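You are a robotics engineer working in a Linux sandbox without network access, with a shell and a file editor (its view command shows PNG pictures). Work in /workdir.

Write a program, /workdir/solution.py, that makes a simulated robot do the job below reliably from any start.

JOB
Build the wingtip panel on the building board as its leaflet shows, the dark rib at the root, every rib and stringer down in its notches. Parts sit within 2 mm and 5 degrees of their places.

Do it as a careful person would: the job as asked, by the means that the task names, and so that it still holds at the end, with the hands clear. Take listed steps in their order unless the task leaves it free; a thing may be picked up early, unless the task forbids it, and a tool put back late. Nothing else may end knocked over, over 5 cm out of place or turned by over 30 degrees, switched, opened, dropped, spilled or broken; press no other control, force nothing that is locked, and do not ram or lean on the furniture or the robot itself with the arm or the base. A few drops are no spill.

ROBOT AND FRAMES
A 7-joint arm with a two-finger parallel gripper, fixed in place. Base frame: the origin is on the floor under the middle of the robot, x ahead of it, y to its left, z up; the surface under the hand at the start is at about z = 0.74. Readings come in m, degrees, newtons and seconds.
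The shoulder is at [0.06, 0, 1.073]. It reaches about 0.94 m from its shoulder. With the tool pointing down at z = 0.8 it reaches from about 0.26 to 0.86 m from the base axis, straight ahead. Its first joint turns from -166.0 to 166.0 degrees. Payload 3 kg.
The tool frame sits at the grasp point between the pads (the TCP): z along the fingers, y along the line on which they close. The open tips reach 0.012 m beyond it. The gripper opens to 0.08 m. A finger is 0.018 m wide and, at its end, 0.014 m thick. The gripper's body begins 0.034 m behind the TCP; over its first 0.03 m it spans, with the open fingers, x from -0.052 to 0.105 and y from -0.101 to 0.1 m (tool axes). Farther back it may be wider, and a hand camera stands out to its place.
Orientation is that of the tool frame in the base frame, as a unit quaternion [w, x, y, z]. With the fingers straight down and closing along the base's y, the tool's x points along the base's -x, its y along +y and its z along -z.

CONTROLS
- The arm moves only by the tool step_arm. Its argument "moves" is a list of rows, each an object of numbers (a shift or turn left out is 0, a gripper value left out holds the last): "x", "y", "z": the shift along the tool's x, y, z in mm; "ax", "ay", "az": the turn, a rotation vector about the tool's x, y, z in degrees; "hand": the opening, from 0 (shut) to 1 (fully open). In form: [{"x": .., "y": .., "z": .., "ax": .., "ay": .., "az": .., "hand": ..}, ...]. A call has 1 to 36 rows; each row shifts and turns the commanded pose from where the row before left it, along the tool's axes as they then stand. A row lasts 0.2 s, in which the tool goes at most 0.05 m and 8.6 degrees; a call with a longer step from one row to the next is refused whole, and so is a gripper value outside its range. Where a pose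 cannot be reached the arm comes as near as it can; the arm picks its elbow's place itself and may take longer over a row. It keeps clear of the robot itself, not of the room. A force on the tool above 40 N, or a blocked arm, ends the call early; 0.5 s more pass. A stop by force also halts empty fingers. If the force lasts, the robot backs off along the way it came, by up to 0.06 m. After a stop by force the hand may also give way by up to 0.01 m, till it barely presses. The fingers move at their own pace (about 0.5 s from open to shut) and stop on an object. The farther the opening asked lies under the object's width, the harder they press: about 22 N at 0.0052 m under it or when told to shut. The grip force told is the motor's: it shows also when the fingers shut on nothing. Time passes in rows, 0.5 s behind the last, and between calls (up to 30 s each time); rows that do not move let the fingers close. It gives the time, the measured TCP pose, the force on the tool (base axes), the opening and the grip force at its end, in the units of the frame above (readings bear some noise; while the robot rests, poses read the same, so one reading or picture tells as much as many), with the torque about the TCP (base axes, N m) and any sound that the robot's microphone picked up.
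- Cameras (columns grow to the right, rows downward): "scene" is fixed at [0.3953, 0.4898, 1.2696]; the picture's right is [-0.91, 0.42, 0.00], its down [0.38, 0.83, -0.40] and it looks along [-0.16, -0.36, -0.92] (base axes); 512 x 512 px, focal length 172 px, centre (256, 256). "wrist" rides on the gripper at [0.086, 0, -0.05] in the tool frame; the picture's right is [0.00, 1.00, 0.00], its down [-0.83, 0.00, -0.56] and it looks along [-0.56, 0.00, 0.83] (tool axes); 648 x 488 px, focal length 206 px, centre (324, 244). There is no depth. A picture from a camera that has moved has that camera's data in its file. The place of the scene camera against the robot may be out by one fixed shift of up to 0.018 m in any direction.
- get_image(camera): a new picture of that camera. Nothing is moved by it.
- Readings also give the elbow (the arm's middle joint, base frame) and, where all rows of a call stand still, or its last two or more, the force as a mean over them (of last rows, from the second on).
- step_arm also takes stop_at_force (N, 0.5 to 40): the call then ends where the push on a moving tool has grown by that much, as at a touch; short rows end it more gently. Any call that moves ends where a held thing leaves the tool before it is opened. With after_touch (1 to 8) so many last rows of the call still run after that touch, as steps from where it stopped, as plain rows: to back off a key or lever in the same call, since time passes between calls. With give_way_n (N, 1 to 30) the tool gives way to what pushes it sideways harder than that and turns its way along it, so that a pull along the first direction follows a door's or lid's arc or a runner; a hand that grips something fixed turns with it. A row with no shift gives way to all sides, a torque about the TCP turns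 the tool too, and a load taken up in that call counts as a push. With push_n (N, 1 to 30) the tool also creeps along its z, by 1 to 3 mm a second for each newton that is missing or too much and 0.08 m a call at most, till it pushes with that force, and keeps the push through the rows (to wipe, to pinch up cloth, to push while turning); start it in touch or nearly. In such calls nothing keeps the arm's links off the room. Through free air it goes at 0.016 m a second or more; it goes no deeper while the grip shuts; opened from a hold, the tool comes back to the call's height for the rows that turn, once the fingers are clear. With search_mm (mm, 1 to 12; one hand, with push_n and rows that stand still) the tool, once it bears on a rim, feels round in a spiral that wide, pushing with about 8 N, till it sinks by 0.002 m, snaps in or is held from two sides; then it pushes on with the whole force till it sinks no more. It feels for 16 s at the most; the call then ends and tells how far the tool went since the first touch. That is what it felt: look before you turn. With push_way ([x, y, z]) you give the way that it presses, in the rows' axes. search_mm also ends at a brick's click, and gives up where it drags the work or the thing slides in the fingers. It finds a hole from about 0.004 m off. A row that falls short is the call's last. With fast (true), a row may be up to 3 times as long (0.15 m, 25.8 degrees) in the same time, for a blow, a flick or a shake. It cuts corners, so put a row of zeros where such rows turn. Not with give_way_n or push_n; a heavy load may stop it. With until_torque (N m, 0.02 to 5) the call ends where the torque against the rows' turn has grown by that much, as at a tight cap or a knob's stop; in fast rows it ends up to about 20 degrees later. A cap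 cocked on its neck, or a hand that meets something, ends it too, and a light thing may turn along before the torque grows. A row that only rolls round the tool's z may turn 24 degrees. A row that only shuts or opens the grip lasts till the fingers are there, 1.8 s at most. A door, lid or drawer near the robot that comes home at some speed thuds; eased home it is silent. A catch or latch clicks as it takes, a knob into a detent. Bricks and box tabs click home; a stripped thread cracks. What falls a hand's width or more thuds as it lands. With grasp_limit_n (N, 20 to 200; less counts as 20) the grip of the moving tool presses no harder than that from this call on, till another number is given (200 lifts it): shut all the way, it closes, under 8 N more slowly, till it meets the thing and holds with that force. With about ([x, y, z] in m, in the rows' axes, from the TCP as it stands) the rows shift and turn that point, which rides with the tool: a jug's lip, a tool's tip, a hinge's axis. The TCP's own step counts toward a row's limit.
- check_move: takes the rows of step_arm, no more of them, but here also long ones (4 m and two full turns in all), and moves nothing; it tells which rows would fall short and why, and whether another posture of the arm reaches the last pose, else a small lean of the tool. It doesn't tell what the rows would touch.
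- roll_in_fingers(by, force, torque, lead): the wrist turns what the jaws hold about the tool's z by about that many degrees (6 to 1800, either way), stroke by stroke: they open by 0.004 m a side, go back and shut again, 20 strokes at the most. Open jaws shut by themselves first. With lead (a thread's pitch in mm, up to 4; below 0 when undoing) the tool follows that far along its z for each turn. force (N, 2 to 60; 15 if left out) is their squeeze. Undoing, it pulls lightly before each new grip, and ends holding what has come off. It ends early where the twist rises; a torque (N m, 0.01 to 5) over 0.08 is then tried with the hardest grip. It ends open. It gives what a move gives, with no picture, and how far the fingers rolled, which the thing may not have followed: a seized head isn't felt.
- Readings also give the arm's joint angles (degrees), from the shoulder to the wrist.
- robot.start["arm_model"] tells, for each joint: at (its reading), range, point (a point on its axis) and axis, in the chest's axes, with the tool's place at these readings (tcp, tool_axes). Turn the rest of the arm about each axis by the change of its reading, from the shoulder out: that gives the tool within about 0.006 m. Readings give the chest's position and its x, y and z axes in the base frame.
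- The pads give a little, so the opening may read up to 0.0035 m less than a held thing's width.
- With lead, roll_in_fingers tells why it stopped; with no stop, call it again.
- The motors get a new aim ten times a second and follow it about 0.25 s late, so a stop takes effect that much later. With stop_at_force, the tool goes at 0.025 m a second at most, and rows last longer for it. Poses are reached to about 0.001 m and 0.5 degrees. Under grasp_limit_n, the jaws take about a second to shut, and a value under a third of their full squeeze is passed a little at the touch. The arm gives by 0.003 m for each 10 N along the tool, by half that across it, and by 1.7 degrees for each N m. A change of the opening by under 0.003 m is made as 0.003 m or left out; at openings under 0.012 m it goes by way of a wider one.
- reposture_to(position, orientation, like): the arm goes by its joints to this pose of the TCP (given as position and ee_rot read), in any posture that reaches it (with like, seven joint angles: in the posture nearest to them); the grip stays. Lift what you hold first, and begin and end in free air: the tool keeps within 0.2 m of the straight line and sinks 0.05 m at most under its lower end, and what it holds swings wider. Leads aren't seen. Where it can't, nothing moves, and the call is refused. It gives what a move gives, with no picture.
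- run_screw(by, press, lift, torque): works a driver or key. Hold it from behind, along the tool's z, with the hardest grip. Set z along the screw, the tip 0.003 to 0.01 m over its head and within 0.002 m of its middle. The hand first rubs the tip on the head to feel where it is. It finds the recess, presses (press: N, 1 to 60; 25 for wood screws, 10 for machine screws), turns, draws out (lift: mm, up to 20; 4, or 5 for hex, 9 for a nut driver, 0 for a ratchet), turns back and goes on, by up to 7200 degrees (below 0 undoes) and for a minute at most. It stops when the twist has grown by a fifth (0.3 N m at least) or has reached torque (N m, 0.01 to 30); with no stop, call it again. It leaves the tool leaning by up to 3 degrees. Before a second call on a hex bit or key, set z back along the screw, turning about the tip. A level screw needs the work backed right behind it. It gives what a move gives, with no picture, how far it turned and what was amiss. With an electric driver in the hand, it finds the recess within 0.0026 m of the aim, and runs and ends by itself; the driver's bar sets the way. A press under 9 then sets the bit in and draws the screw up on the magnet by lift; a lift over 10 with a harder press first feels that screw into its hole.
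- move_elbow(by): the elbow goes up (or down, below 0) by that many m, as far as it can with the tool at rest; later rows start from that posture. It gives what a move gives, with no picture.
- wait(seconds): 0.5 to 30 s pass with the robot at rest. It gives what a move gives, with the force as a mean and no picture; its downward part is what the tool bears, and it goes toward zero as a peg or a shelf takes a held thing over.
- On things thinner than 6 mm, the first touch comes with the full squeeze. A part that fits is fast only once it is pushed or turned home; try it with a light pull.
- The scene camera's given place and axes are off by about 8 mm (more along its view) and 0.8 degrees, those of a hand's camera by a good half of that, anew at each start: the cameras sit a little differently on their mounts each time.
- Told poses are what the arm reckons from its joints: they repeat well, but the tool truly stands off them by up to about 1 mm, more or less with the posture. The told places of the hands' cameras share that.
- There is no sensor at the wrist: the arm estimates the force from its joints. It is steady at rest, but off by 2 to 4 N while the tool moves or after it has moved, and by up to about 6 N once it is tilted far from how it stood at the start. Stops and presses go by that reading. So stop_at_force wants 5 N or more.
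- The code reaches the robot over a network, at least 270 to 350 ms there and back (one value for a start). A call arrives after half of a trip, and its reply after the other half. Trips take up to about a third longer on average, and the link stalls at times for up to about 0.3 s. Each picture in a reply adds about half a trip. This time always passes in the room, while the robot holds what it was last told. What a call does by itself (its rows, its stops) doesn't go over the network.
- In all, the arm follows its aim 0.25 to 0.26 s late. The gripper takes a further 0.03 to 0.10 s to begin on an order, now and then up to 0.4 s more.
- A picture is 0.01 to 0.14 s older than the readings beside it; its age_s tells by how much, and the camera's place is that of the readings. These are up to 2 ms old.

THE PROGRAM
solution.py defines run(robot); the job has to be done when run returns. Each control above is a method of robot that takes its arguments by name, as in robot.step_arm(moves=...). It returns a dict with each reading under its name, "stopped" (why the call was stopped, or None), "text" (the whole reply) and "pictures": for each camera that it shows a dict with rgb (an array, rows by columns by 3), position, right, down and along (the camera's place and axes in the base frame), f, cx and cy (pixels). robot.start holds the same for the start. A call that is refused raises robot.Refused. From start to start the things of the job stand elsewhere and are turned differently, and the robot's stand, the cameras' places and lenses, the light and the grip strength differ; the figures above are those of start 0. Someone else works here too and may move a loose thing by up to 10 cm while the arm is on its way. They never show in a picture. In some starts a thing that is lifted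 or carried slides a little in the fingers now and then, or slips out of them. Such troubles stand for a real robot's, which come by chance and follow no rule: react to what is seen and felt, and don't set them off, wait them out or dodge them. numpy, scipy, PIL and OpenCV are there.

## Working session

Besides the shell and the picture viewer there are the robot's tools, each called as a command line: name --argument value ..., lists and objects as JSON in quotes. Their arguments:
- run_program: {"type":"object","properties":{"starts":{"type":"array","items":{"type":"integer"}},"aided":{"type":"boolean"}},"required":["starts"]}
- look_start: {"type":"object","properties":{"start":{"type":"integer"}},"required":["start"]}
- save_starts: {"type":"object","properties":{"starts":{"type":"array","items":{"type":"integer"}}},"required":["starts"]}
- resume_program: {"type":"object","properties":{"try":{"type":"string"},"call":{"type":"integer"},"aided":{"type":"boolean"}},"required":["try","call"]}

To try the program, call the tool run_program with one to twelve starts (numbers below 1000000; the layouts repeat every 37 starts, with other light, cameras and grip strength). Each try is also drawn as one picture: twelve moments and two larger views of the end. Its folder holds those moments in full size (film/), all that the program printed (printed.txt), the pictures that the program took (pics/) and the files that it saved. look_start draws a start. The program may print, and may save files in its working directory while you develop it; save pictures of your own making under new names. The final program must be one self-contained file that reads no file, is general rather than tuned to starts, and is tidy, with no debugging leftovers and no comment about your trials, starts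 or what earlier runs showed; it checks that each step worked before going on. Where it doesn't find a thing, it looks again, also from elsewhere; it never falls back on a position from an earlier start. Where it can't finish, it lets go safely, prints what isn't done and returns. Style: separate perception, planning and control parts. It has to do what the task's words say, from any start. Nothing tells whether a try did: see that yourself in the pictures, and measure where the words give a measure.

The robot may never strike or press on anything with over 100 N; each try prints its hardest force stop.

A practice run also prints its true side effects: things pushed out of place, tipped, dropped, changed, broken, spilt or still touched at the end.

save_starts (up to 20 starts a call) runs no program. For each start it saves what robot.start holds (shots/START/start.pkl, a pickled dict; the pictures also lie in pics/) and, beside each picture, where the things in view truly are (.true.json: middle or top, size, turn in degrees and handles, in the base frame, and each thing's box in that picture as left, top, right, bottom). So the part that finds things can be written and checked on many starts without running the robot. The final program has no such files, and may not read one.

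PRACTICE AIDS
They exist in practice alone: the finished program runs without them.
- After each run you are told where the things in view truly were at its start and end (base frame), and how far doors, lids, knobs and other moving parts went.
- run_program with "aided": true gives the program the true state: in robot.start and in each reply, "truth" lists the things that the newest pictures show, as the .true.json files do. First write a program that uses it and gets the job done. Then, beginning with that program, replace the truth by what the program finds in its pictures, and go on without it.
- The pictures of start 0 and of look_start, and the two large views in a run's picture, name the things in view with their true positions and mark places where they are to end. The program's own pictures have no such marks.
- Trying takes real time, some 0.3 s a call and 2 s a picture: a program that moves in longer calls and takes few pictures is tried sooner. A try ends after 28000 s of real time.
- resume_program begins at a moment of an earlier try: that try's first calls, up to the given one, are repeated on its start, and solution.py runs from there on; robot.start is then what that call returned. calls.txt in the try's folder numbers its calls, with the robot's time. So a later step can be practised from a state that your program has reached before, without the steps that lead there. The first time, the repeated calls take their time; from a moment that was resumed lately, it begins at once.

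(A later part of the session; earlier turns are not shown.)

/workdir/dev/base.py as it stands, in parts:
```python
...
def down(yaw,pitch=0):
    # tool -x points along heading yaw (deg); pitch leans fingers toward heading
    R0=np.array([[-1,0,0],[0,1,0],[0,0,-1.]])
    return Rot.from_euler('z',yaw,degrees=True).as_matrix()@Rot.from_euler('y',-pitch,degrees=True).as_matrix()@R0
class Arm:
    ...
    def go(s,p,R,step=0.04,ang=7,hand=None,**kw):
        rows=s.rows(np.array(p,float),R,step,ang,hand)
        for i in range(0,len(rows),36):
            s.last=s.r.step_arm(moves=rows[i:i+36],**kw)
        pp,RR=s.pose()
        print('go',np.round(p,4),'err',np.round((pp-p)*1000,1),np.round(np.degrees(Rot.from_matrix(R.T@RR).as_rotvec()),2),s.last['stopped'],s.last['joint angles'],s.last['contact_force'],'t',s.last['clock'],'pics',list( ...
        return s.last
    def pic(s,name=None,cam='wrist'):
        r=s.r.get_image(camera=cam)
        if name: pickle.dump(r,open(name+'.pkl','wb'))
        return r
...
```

View /workdir/v/a.png

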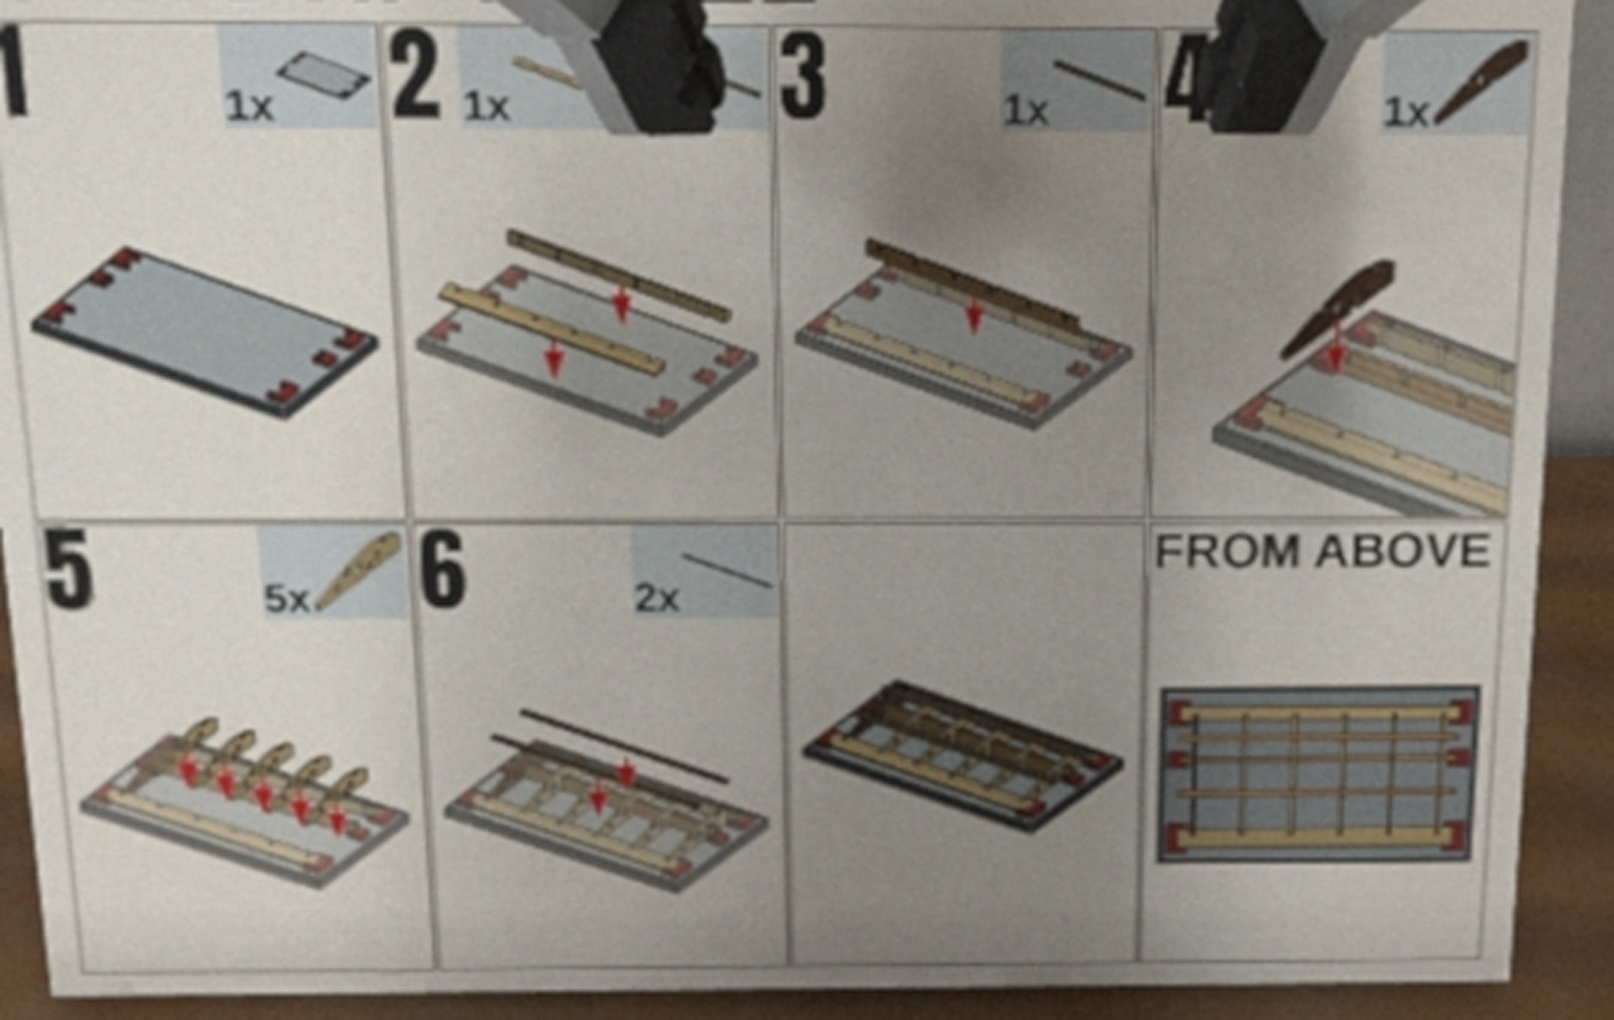

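```bash
cd /workdir; cat > dev/e1.py <<'E'
def frame(c,yaw):
    R=Rot.from_euler('z',yaw,degrees=True).as_matrix()
    return lambda x,y,z: np.array([c[0],c[1],0])+R@[x,y,0]+[0,0,z]
def run(robot):
    A=Arm(robot)
    B=frame([0.363,0.396],-39)
    k=[0]
    def shot(p,yaw,pitch=0,hand=None):
        A.go(p,down(yaw,pitch),hand=hand); A.last=robot.wait(seconds=0.5); A.pic(f'p{k[0]:02d}'); k[0]+=1
    shot(B(0,0.0,0.90),51)
    shot(B(0,0.04,0.84),51)
    shot(B(0.10,0.04,0.79),51)
    shot(B(-0.10,0.04,0.79),51)
    shot(B(0.16,0.055,0.79),-39)
    shot(B(0.16,-0.055,0.79),-39)
    shot(B(0.19,0.0,0.80),-39)
    A.go(B(0,0,0.85),down(51))
    shot(B(-0.16,0.055,0.79),141)
    shot(B(-0.16,-0.055,0.79),141)
    H=frame([0.12,0.655],-76)
    A.go(B(-0.16,0,0.85),down(104))
    shot(H(0,0,0.86),104)
    shot(H(0.03,0,0.80),104)
    shot(H(0.085,0,0.80),104,10)
    shot(H(0.10,0,0.80),104,25)
    A.go(H(0.0,0,0.85),down(104))
    shot(H(0.0,0.04,0.80),14)
    shot(H(0.0,-0.02,0.80),14)
    S=frame([0.598,0.14],56)
    A.go(B(0,0,0.9),down(30))
    shot(S(0,0,0.9),-34)
    shot(S(0,0.03,0.80),-34)
    shot(S(0.1,0.03,0.80),-34)
    shot(S(-0.1,0.03,0.80),-34)
    shot(S(-0.1,0.0,0.80),56)
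    shot(S(-0.14,0.06,0.80),56,15)
    shot(S(0.0,-0.10,0.80),-34)
    shot(S(0.12,-0.10,0.80),-34)
    A.go(S(0,0,0.9),down(0))
E
cat dev/base.py dev/e1.py > solution.py
cat > mont.py <<'E'
import sys,cv2,pickle,numpy as np
d=sys.argv[1]; cols=int(sys.argv[2]); sc=float(sys.argv[3]); names=sys.argv[4:]
ims=[]
for n in names:
    if n.endswith('.png'): im=cv2.imread(f'{d}/{n}')
    else:
        r=pickle.load(open(f'{d}/{n}.pkl','rb')); im=list(r['pictures'].values())[0]['rgb'][...,::-1].copy()
    im=cv2.resize(im,None,fx=sc,fy=sc,interpolation=cv2.INTER_CUBIC); cv2.putText(im,n,(5,20),0,0.6,(0,255,0),1); ims.append(im)
while len(ims)%cols: ims.append(np.zeros_like(ims[0]))
cv2.imwrite('/workdir/v/a.png',np.vstack([np.hstack(ims[k:k+cols]) for k in range(0,len(ims),cols)]))
E
```

```text
(no output)
```

run_program --starts '[1]' --aided true

```text
start 1: the program ran to its end; ended at 103 s after 74 calls; force stops 0; side effects: none; picture: runs/005_start1/film.png
truly, at the start (base frame, m): building board middle [0.363, 0.396, 0.752], turned -39.0 degrees; leading edge strip middle [0.536, 0.181, 0.763], turned 56.0 degrees; trailing edge strip middle [0.573, 0.156, 0.759], turned 56.0 degrees; slotted spar middle [0.743, 0.109, 0.751], turned -138.0 degrees; dark root rib middle [0.124, 0.639, 0.763], turned -76.0 degrees; wing rib middle [0.108, 0.705, 0.763], turned -76.0 degrees; wing rib middle [0.1, 0.738, 0.763], turned -76.0 degrees; wing rib middle [0.116, 0.672, 0.763], turned -76.0 degrees; wing rib middle [0.132, 0.606, 0.763], turned -76.0 degrees; wing rib middle [0.14, 0.573, 0.763], turned -76.0 degrees; square stringer middle [0.607, 0.134, 0.757], turned 56.0 degrees; square stringer middle [0.634, 0.116, 0.757], turned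 56.0 degrees; leaflet middle [0.553, 0.594, 0.873], turned -45.0 degrees; rib holder middle [0.12, 0.655, 0.747], turned -76.0 degrees
truly, at the end (base frame, m): building board middle [0.363, 0.396, 0.752], turned -39.0 degrees; leading edge strip middle [0.536, 0.181, 0.763], turned 56.0 degrees; trailing edge strip middle [0.573, 0.156, 0.759], turned 56.0 degrees; slotted spar middle [0.743, 0.109, 0.751], turned -138.0 degrees; dark root rib middle [0.124, 0.639, 0.763], turned -76.0 degrees; wing rib middle [0.108, 0.705, 0.763], turned -76.0 degrees; wing rib middle [0.1, 0.738, 0.763], turned -76.0 degrees; wing rib middle [0.116, 0.672, 0.763], turned -76.0 degrees; wing rib middle [0.132, 0.606, 0.763], turned -76.0 degrees; wing rib middle [0.14, 0.573, 0.763], turned -76.0 degrees; square stringer middle [0.607, 0.134, 0.757], turned 56.0 degrees; square stringer middle [0.634, 0.116, 0.757], turned 56.0 degrees; strip rest middle [0.598, 0.14, 0.751], turned 56.0 degrees
ics []
go [0.12  0.655 0.86 ] err [-0.1 -0.4 -0.9] [0.14 0.18 0.1 ] None [75.4, 34.7, 10.3, 102.2, -8.7, 44.0, -13.7] [2.3, -0.6, 0.4] t 43.3 pics []
go [0.1273 0.6259 0.8   ] err [0.  0.3 0.5] [ 0.09 -0.07  0.03] None [74.5, 37.3, 9.6, 108.5, -10.2, 34.9, -13.5] [0.2, -1.2, 0.4] t 46.4 pics []
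go [0.1406 0.5725 0.8   ] err [ 0.   0.2 -0.3] [-0.22 -0.16 -0.01] None [66.9, 30.4, 13.2, 126.5, -8.0, 14.8, -18.6] [1.2, -0.9, 0.2] t 49.4 pics []
go [0.1442 0.558  0.8   ] err [-0.1  0.4 -0.1] [0.11 0.16 0.09] None [54.6, 32.3, 22.7, 135.8, -7.0, -7.4, -25.0] [1.2, -1.4, -1.6] t 52.7 pics []
go [0.12  0.655 0.85 ] err [-0.3 -0.5  0.4] [-0.07 -0.09  0.19] None [76.5, 35.3, 9.0, 102.5, -7.7, 42.7, -14.2] [1.8, 0.0, 0.6] t 56.2 pics []
go [0.1588 0.6647 0.8   ] err [-0.2  0.  -0.8] [ 0.24 -0.09 -0.14] None [88.1, 43.2, -7.1, 97.2, 7.2, 40.3, 63.3] [1.1, -1.3, 0.3] t 59.7 pics []
go [0.1006 0.6502 0.8   ] err [0.4 0.4 0.1] [-0.46 -0.06 -0.25] None [93.7, 40.0, -7.7, 103.2, 8.4, 36.9, 67.0] [2.0, -1.1, 0.1] t 62.8 pics []
go [0.363 0.396 0.9  ] err [ 0.8  0.6 -0.7] [-0.17  0.19 -0.49] None [66.6, 8.1, -13.8, 137.3, 3.9, 34.9, 19.2] [0.8, -1.8, 0.5] t 67.4 pics []
go [0.598 0.14  0.9  ] err [-0.9 -1.9  0.6] [-0.18 -0.19  0.44] None [48.0, 18.2, -33.6, 126.0, 15.7, 39.5, 37.9] [0.4, -0.2, 0.4] t 70.4 pics []
go [0.5731 0.1568 0.8   ] err [-0.   0.9 -0.1] [-0.08  0.14  0.19] None [45.4, 29.4, -25.9, 127.9, 27.6, 28.1, 31.9] [1.0, -2.2, 1.7] t 73.6 pics []
go [0.629  0.2397 0.8   ] err [ 0.4 -1.4 -0.1] [-0.07 -0.22 -0.06] None [46.7, 38.6, -24.2, 110.6, 25.6, 36.0, 40.1] [1.1, -0.8, 0.3] t 77.7 pics []
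go [0.5172 0.0739 0.8   ] err [-0.8  0.9 -0.2] [-0.4   0.24  0.19] None [41.0, 21.3, -27.0, 142.5, 29.4, 20.6, 22.0] [0.6, 0.2, 0.2] t 81.3 pics []
go [0.5421 0.0571 0.8   ] err [-0.3 -0.3 -0.1] [ 0.1   0.05 -0.31] None [18.1, 21.0, -9.8, 139.3, 9.7, 20.2, -56.5] [2.3, -1.5, 0.2] t 86.6 pics []
go [0.47   0.0575 0.8   ] err [ 0.2  0.2 -0.3] [ 0.15 -0.   -0.2 ] None [-15.6, 16.2, 28.0, 152.8, 54.7, 3.7, -99.8] [1.9, -1.2, -0.6] t 89.8 pics []
go [0.6809 0.0841 0.8   ] err [-0.  -0.1  0.5] [ 0.    0.   -0.06] None [34.7, 40.9, -27.9, 108.0, 29.5, 38.4, 22.9] [0.7, -1.0, 1.0] t 95.4 pics []
go [0.748  0.1836 0.8   ] err [ 0.8  0.  -0.3] [0.25 0.04 0.19] None [35.2, 53.1, -25.6, 84.1, 27.1, 49.1, 34.9] [1.3, -1.2, 0.0] t 98.7 pics []
go [0.598 0.14  0.9  ] err [-0.2  0.4  0.2] [-0.34  0.23  0.11] None [43.2, 17.7, -28.7, 125.5, 13.8, 39.7, 5.0] [0.1, -1.9, 0.7] t 102.4 pics []
```

```bash
cd /workdir; python3 mont.py runs/005_start1 3 1 p00 p01 p02 p03 p04 p05 p06 p07 p08
```

```text
(no output)
```

View /workdir/v/a.png

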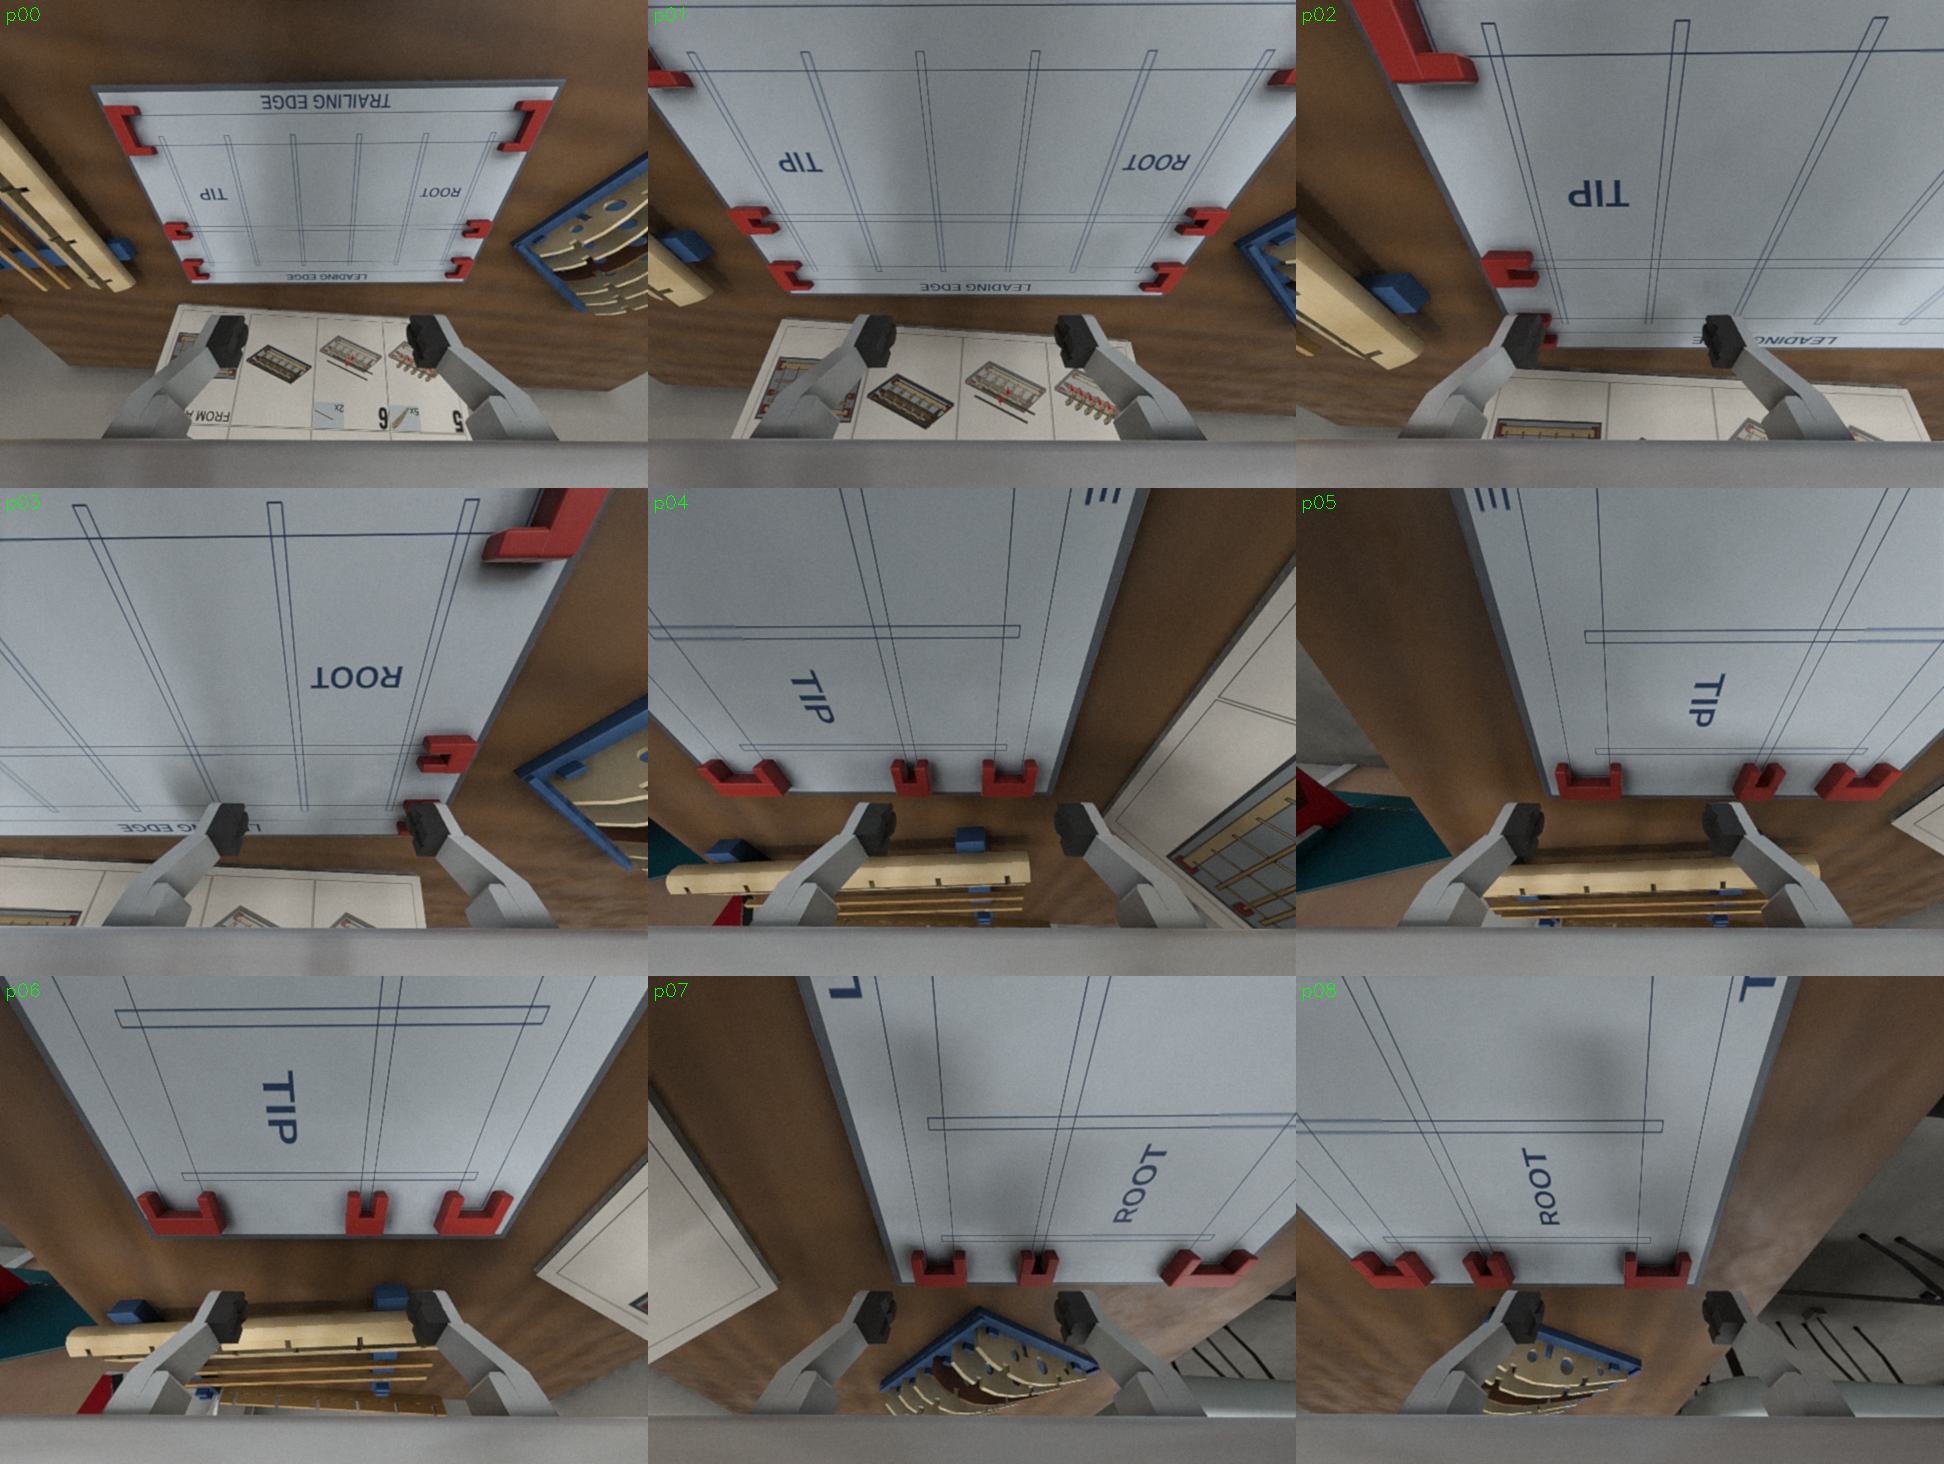

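```bash
cd /workdir; python3 mont.py runs/005_start1 3 1 p09 p10 p11 p12 p13 p14; cp v/a.png v/b.png;  python3 mont.py runs/005_start1 3 1 p15 p16 p17 p18 p19 p20 p21 p22
```

```text
(no output)
```

View /workdir/v/b.png

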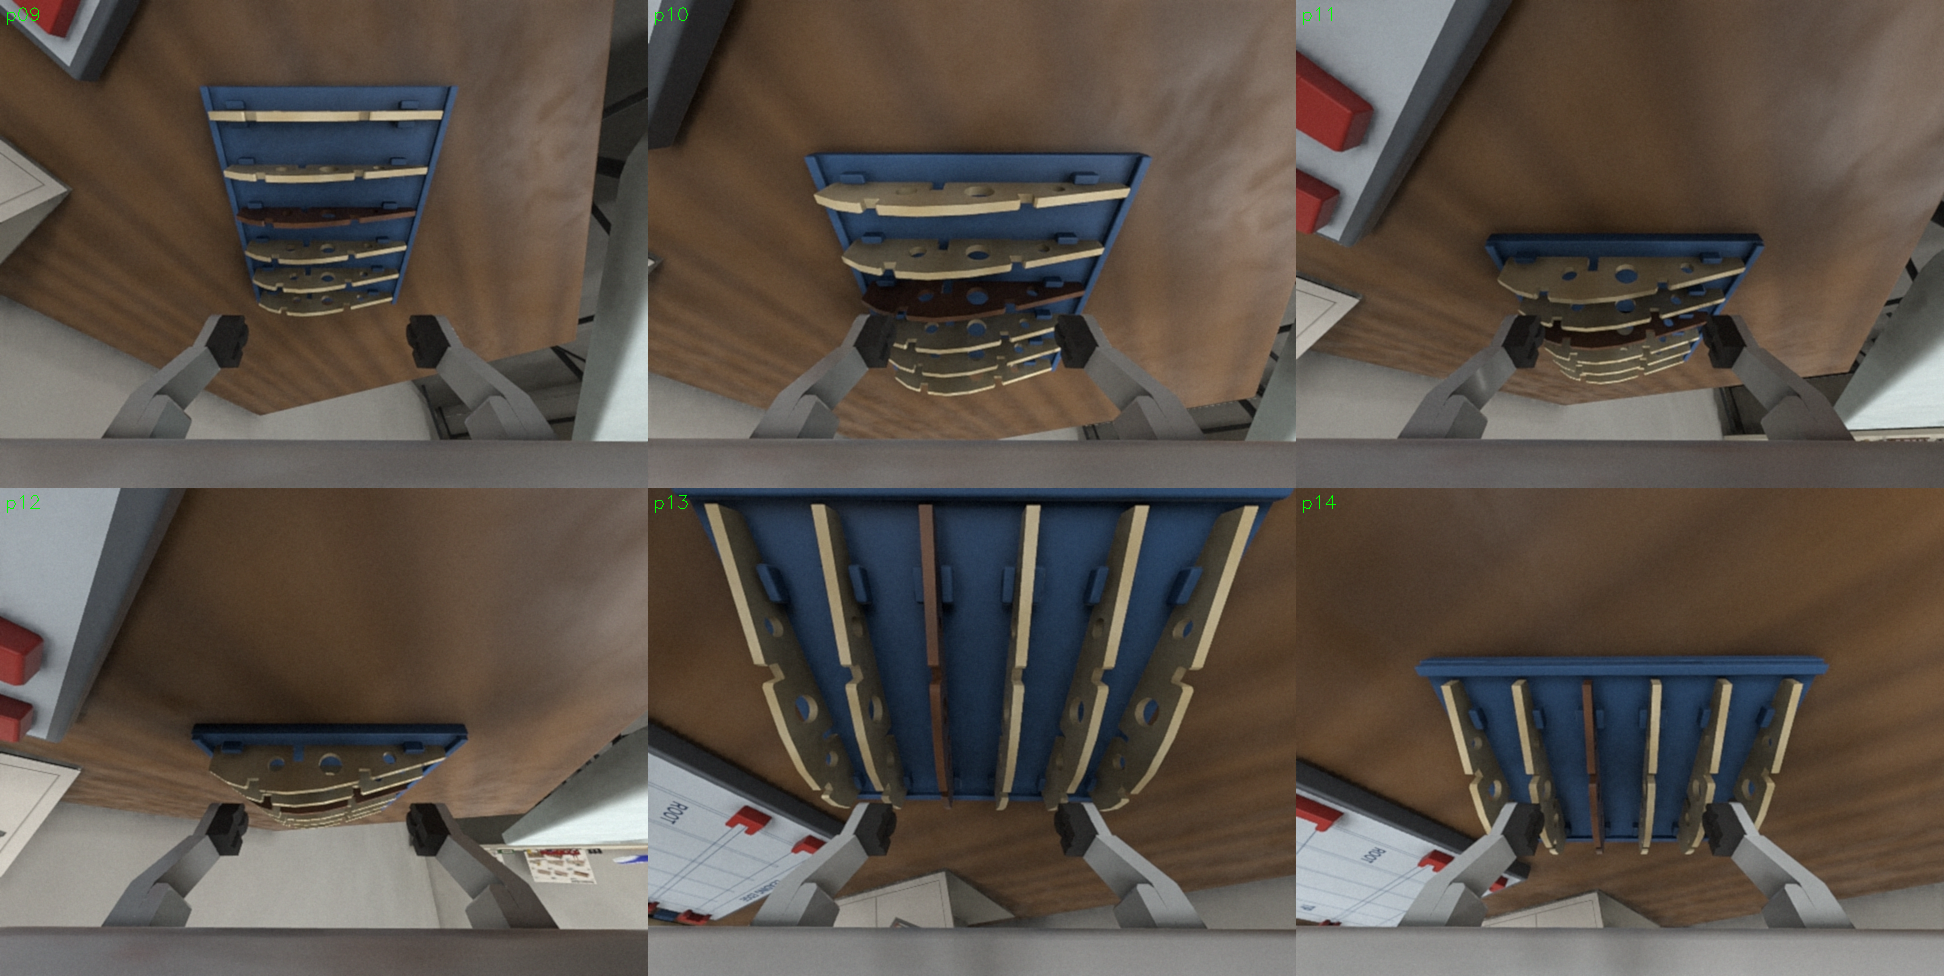

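View /workdir/v/a.png

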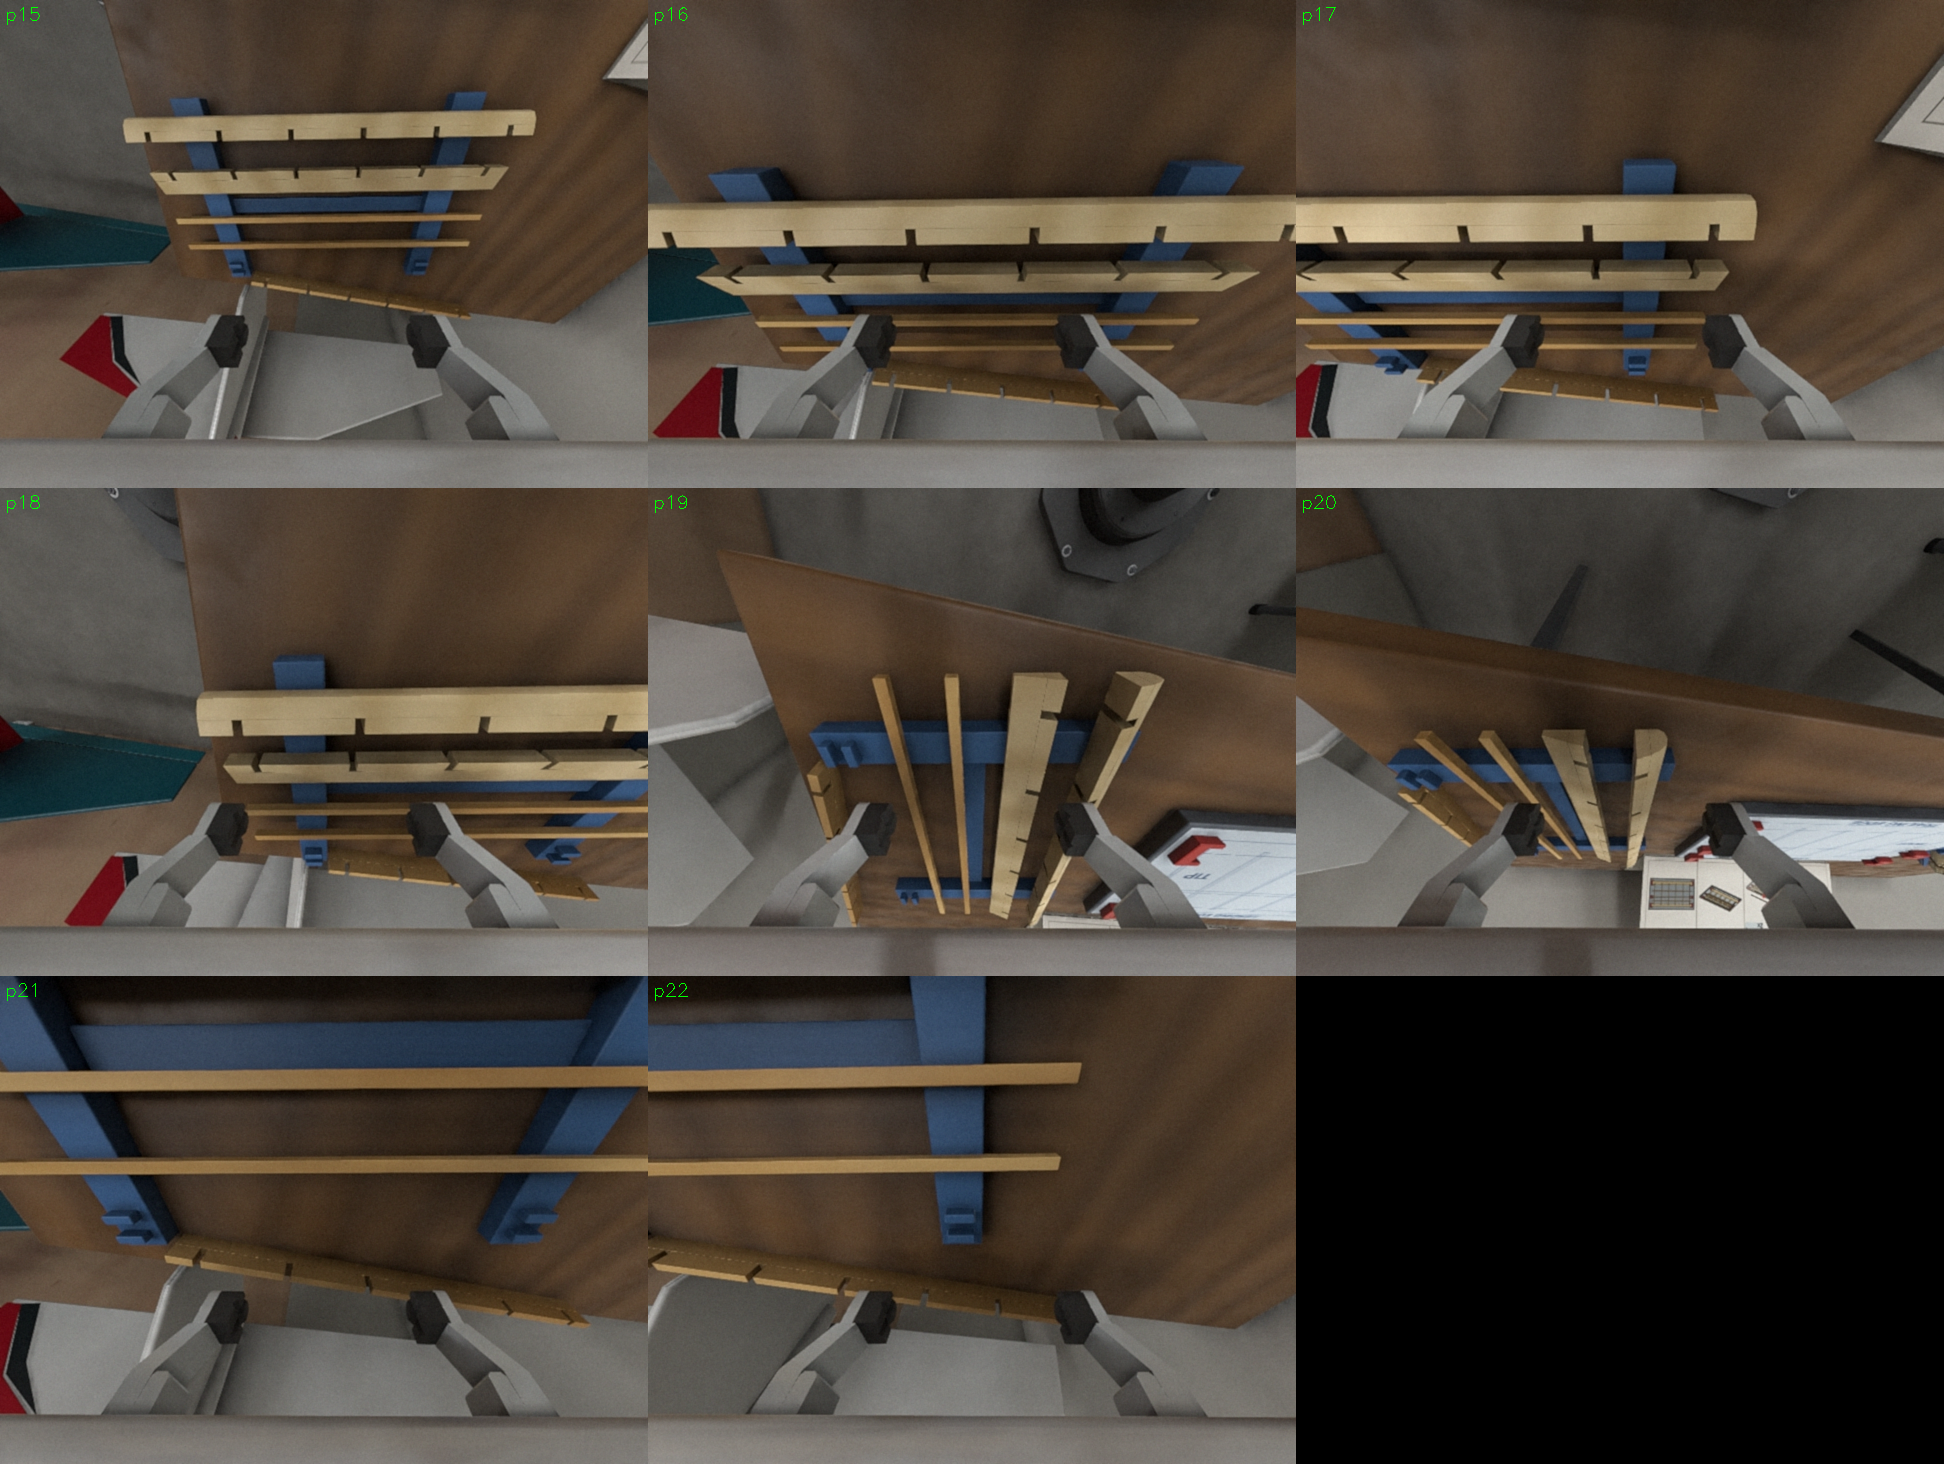

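```bash
cd /workdir; cat > an.py <<'E'
import numpy as np,cv2,pickle,json
from scipy.spatial.transform import Rotation as Rot
def load(d,n):
    r=pickle.load(open(f'{d}/{n}.pkl','rb')); return list(r['pictures'].values())[0]
def camRT(p):
    R=np.column_stack([p['right'],p['down'],p['along']]); u,s,vt=np.linalg.svd(R); return u@vt,np.array(p['position'])
def proj(p,X,cal=np.zeros(6)):
    R,t=camRT(p); t=t+R@cal[:3]; R=R@Rot.from_rotvec(cal[3:6]).as_matrix()
    c=(X-t)@R; f=p['f']*(1+(cal[6] if len(cal)>6 else 0))
    return np.stack([f*c[...,0]/c[...,2]+p['cx']-0.5,f*c[...,1]/c[...,2]+p['cy']-0.5],-1)
def rect(p,o,u,v,ur,vr,res,cal=np.zeros(6),grid=0.01,gain=1):
    a=np.arange(ur[0],ur[1],res); b=np.arange(vr[1],vr[0],-res)
    X=np.array(o)+a[None,:,None]*np.array(u)+b[:,None,None]*np.array(v)
    q=proj(p,X,cal).astype(np.float32)
    im=cv2.remap(p['rgb'][...,::-1].copy(),q[...,0],q[...,1],cv2.INTER_CUBIC)
    im=np.clip(im*float(gain),0,255).astype(np.uint8)
    if grid:
        for g in np.arange(np.ceil(ur[0]/grid),ur[1]/grid):
            x=int(round((g*grid-ur[0])/res)); cv2.line(im,(x,0),(x,8),(0,255,0)); cv2.putText(im,f'{g*grid*1000:.0f}',(x-8,20),0,0.35,(0,255,0))
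            for h in np.arange(np.ceil(vr[0]/grid),vr[1]/grid):
                y=int(round((vr[1]-h*grid)/res)); cv2.circle(im,(x,y),1,(0,255,0),-1)
        for g in np.arange(np.ceil(vr[0]/grid),vr[1]/grid):
            y=int(round((vr[1]-g*grid)/res)); cv2.line(im,(0,y),(8,y),(0,255,0)); cv2.putText(im,f'{g*grid*1000:.0f}',(10,y+4),0,0.35,(0,255,0))
    return im
def axes(yaw):
    a=np.radians(yaw); return np.array([np.cos(a),np.sin(a),0]),np.array([-np.sin(a),np.cos(a),0])
E
python3 - <<'E'
from an import *
u,v=axes(-39)
im=rect(load('runs/005_start1','p00'),[0.363,0.396,0.752],u,v,(-0.2,0.2),(-0.12,0.12),0.00025,gain=1.3)
cv2.imwrite('v/a.png',im)
E
```

```text
(no output)
```

View /workdir/v/a.png

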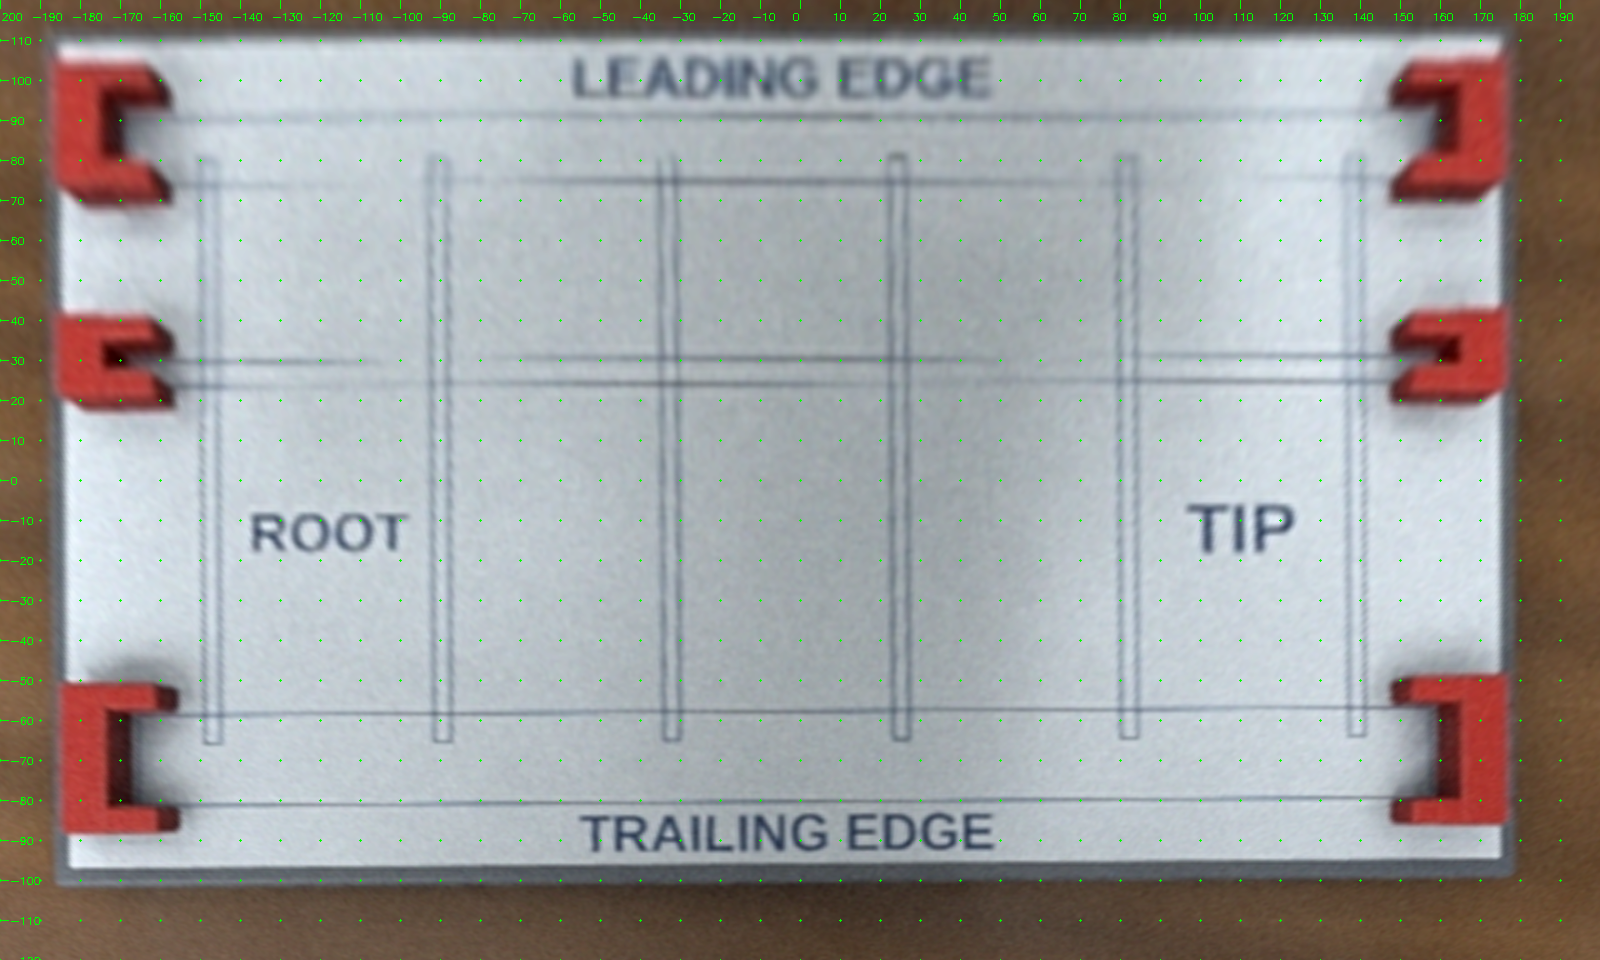

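```bash
cd /workdir; cat > ba1.py <<'E'
from an import *
from scipy.optimize import least_squares
from scipy.ndimage import map_coordinates
pics=[load('runs/005_start1',f'p{i:02d}') for i in range(9)]
gray=[cv2.cvtColor(p['rgb'],cv2.COLOR_RGB2GRAY).astype(float) for p in pics]
xs=np.array([s+d for s in np.arange(-140,141,56) for d in(-2,2)])/1000.
ys=np.array([-85,-63,18,24,69,85])/1000.
def projk(p,X,cal):
    R,t=camRT(p); t=t+R@cal[:3]; R=R@Rot.from_rotvec(cal[3:6]).as_matrix()
    c=(X-t)@R; f=p['f']*(1+cal[6]); n=c[...,:2]/c[...,2:]; n=n*(1+cal[7]*(n**2).sum(-1,keepdims=True))
    return f*n+[p['cx']-0.5,p['cy']-0.5], c[...,2]
def world(par,L):
    u,v=axes(np.degrees(par[10])); return np.array([par[8],par[9],par[11]])+L[:,:1]*u+L[:,1:]*v
S=[]
for i in range(12):
    for y in np.arange(-0.058,0.066,0.004):
        if abs(y-0.021)>0.007: S.append((i,y))
for j in range(6):
    for x in np.arange(-0.132,0.133,0.004):
        if np.min(np.abs(x-xs))>0.004: S.append((12+j,x))
idx=np.array([s[0] for s in S]); al=np.array([s[1] for s in S])
def local(par,idx,al):
    c=par[12:30][idx]; return np.where((idx<12)[:,None],np.column_stack([c,al]),np.column_stack([al,c]))
par=np.r_[np.zeros(8),0.363,0.396,np.radians(-39),0.752,xs,ys]
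# hand-picked seed: outer corners of rib outlines
seed={0:[((142,-71),(159,137)),((-142,-71),(496,133))],1:[((142,-71),(39,51)),((-142,-71),(627,49)),((30,75),(229+55,272))][:2],2:[((142,-71),(185,24)),((26,-71),(592,17))],3:[((-142,-71),(479,11)),((-26,-71),(72,17))],6:[((82,-71),(114,34)),((82,75),(550,31)),((142,-71),(184,204)),((142,75),(476,203))],7:[((-82,75),(279,142)),((-142,75),(294,265)),((-142,-71),(566,264))],4:[((82,75),(372,137))]}
def r0(q):
    P=par.copy();P[:6]=q[:6];P[8:12]=q[6:]
    r=[(projk(pics[k],world(P,np.array([a for a,b in v])/1000.),P)[0]-[b for a,b in v]).ravel() for k,v in seed.items()]
    return np.r_[np.concatenate(r),q[:3]/0.005,q[3:6]/0.008]
s=least_squares(r0,np.r_[par[:6],par[8:12]]); print(s.x.round(4),s.fun.round(1)); par[:6]=s.x[:6];par[8:12]=s.x[6:]
def measure(par,rng):
    M=[]
    for k,p in enumerate(pics):
        L=local(par,idx,al); q,z=projk(p,world(par,L),par); q2,_=projk(p,world(par,local(par,idx,al+1e-3)),par)
        t=q2-q; t/=np.linalg.norm(t,axis=1)[:,None]; n=np.column_stack([-t[:,1],t[:,0]])
        off=np.where((idx<12)[:,None],[0.004,0],[0,0.006]); q3,_=projk(p,world(par,L+off),par); sep=np.abs(((q3-q)*n).sum(1))
        ok=(z>0.02)&(q[:,0]>6)&(q[:,0]<641)&(q[:,1]>6)&(q[:,1]<305)&(sep>5)
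        d=np.arange(-rng,rng+0.01,0.25); pr=0
        for a in(-2,-1,0,1,2):
            c=q[:,None]+n[:,None]*d[None,:,None]+a*t[:,None]; pr=pr+map_coordinates(gray[k],[c[...,1],c[...,0]],order=1,mode='nearest')/5
        for i in np.where(ok)[0]:
            w=pr[i].max()-pr[i]; 
            if w.max()<10: continue
            w=np.maximum(w-0.4*w.max(),0); 
            if w[0]>0 or w[-1]>0: continue
            M.append((k,idx[i],al[i],*(q[i]+n[i]*(w@d/w.sum())),*n[i]))
    return np.array(M)
def res(P,M,free):
    r=np.zeros(len(M))
    for k,p in enumerate(pics):
        m=M[:,0]==k; cal=P[:8].copy()
        if len(P)>30: cal[:3]+=P[30+3*k:33+3*k]
        q,_=projk(p,world(P,local(P,M[m,1].astype(int),M[m,2])),cal); r[m]=((q-M[m,3:5])*M[m,5:7]).sum(1)
    return np.r_[r/0.2,P[12:24].mean()*1e6,(P[24]+P[29])*1e6,P[:3]/0.01,P[6:8]*(1 if free else 1e6),P[30:]/0.0004]
for it in range(4):
    M=measure(par,3.5 if it<2 else 2.75); s=least_squares(res,par,args=(M,False),loss='soft_l1',x_scale='jac'); par=s.x
    print(len(M),np.std(s.fun[:len(M)])*0.2,[np.std(s.fun[:len(M)][M[:,0]==k]*.2).round(2) for k in range(9)])
np.set_printoptions(suppress=True,linewidth=150)
def show(P): print('cal',(P[:3]*1000).round(2),np.degrees(P[3:6]).round(3),P[6:8].round(5),'board',P[8:10].round(4),np.degrees(P[10]).round(2),P[11].round(4),'\n',(P[12:30]*1000).round(2),'\n',(P[30:]*1000).round(2))
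show(par)
s=least_squares(res,par,args=(M,True),loss='soft_l1',x_scale='jac'); show(s.x); print(np.std(s.fun[:len(M)])*0.2)
s=least_squares(res,np.r_[par,np.zeros(27)],args=(M,True),loss='soft_l1',x_scale='jac'); show(s.x); print(np.std(s.fun[:len(M)])*0.2)
np.save('v/par5.npy',par)
E
python3 ba1.py
```

```text
[-0.0008 -0.0054  0.0012  0.0063 -0.0056  0.0033  0.3612  0.3974 -0.6784
  0.7512] [-0.6 -1.9 -0.3 -2.3  1.1  0.1 -0.7 -1.4  1.2 -2.7 -2.  -2.3  0.1 -2.7
  2.9 -2.1 -0.8  4.1  1.7  2.6 -1.3  1.2  1.3  0.6 -4.4  3.8 -3.5  1.8
 -3.6  1.2  5.5  0.9 -0.2 -1.1  0.2  0.8 -0.7  0.4]
1646 0.28033696902216837 [np.float64(0.16), np.float64(0.18), np.float64(0.16), np.float64(0.27), np.float64(0.21), np.float64(0.37), np.float64(0.09), np.float64(0.43), np.float64(0.22)]
2126 0.28569840315440403 [np.float64(0.16), np.float64(0.19), np.float64(0.16), np.float64(0.24), np.float64(0.29), np.float64(0.36), np.float64(0.12), np.float64(0.44), np.float64(0.31)]
2146 0.2859229090475028 [np.float64(0.16), np.float64(0.19), np.float64(0.17), np.float64(0.24), np.float64(0.29), np.float64(0.36), np.float64(0.12), np.float64(0.44), np.float64(0.32)]
2146 0.28594811864846564 [np.float64(0.16), np.float64(0.19), np.float64(0.17), np.float64(0.24), np.float64(0.29), np.float64(0.36), np.float64(0.12), np.float64(0.44), np.float64(0.32)]
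cal [-0.66 -2.94 -0.91] [ 0.242 -0.399  0.14 ] [-0.  0.] board [0.361  0.3965] -38.96 0.7554 
 [-141.81 -137.94  -86.08  -81.99  -29.94  -25.96   26.08   30.04   81.9    86.    137.91  141.78  -83.43  -61.43   18.53   24.52   67.61   83.43] 
 []
cal [-0.66 -2.34 -1.68] [ 0.237 -0.396  0.139] [-0.00216  0.00049] board [0.361  0.3965] -38.95 0.7565 
 [-141.83 -137.95  -86.08  -81.99  -29.94  -25.96   26.07   30.04   81.92   86.01  137.91  141.78  -83.44  -61.43   18.53   24.52   67.62   83.44] 
 []
0.27983961799625123
cal [-0.55 -2.47 -1.45] [ 0.286 -0.421  0.112] [-0.00083  0.00024] board [0.361  0.3966] -38.95 0.756 
 [-141.92 -138.04  -86.1   -82.    -30.05  -26.07   26.02   30.     81.98   86.09  138.1   141.99  -83.58  -61.5    18.52   24.51   67.68   83.58] 
 [-0.   -0.27  0.26  0.23  0.08 -0.02 -0.21  0.04 -0.09  0.06 -0.03  0.22  0.05  0.02 -0.25 -0.1  -0.1   0.19 -0.02  0.05  0.09 -0.03  0.25 -0.3
  0.02 -0.05 -0.12]
0.11023811250161081
```

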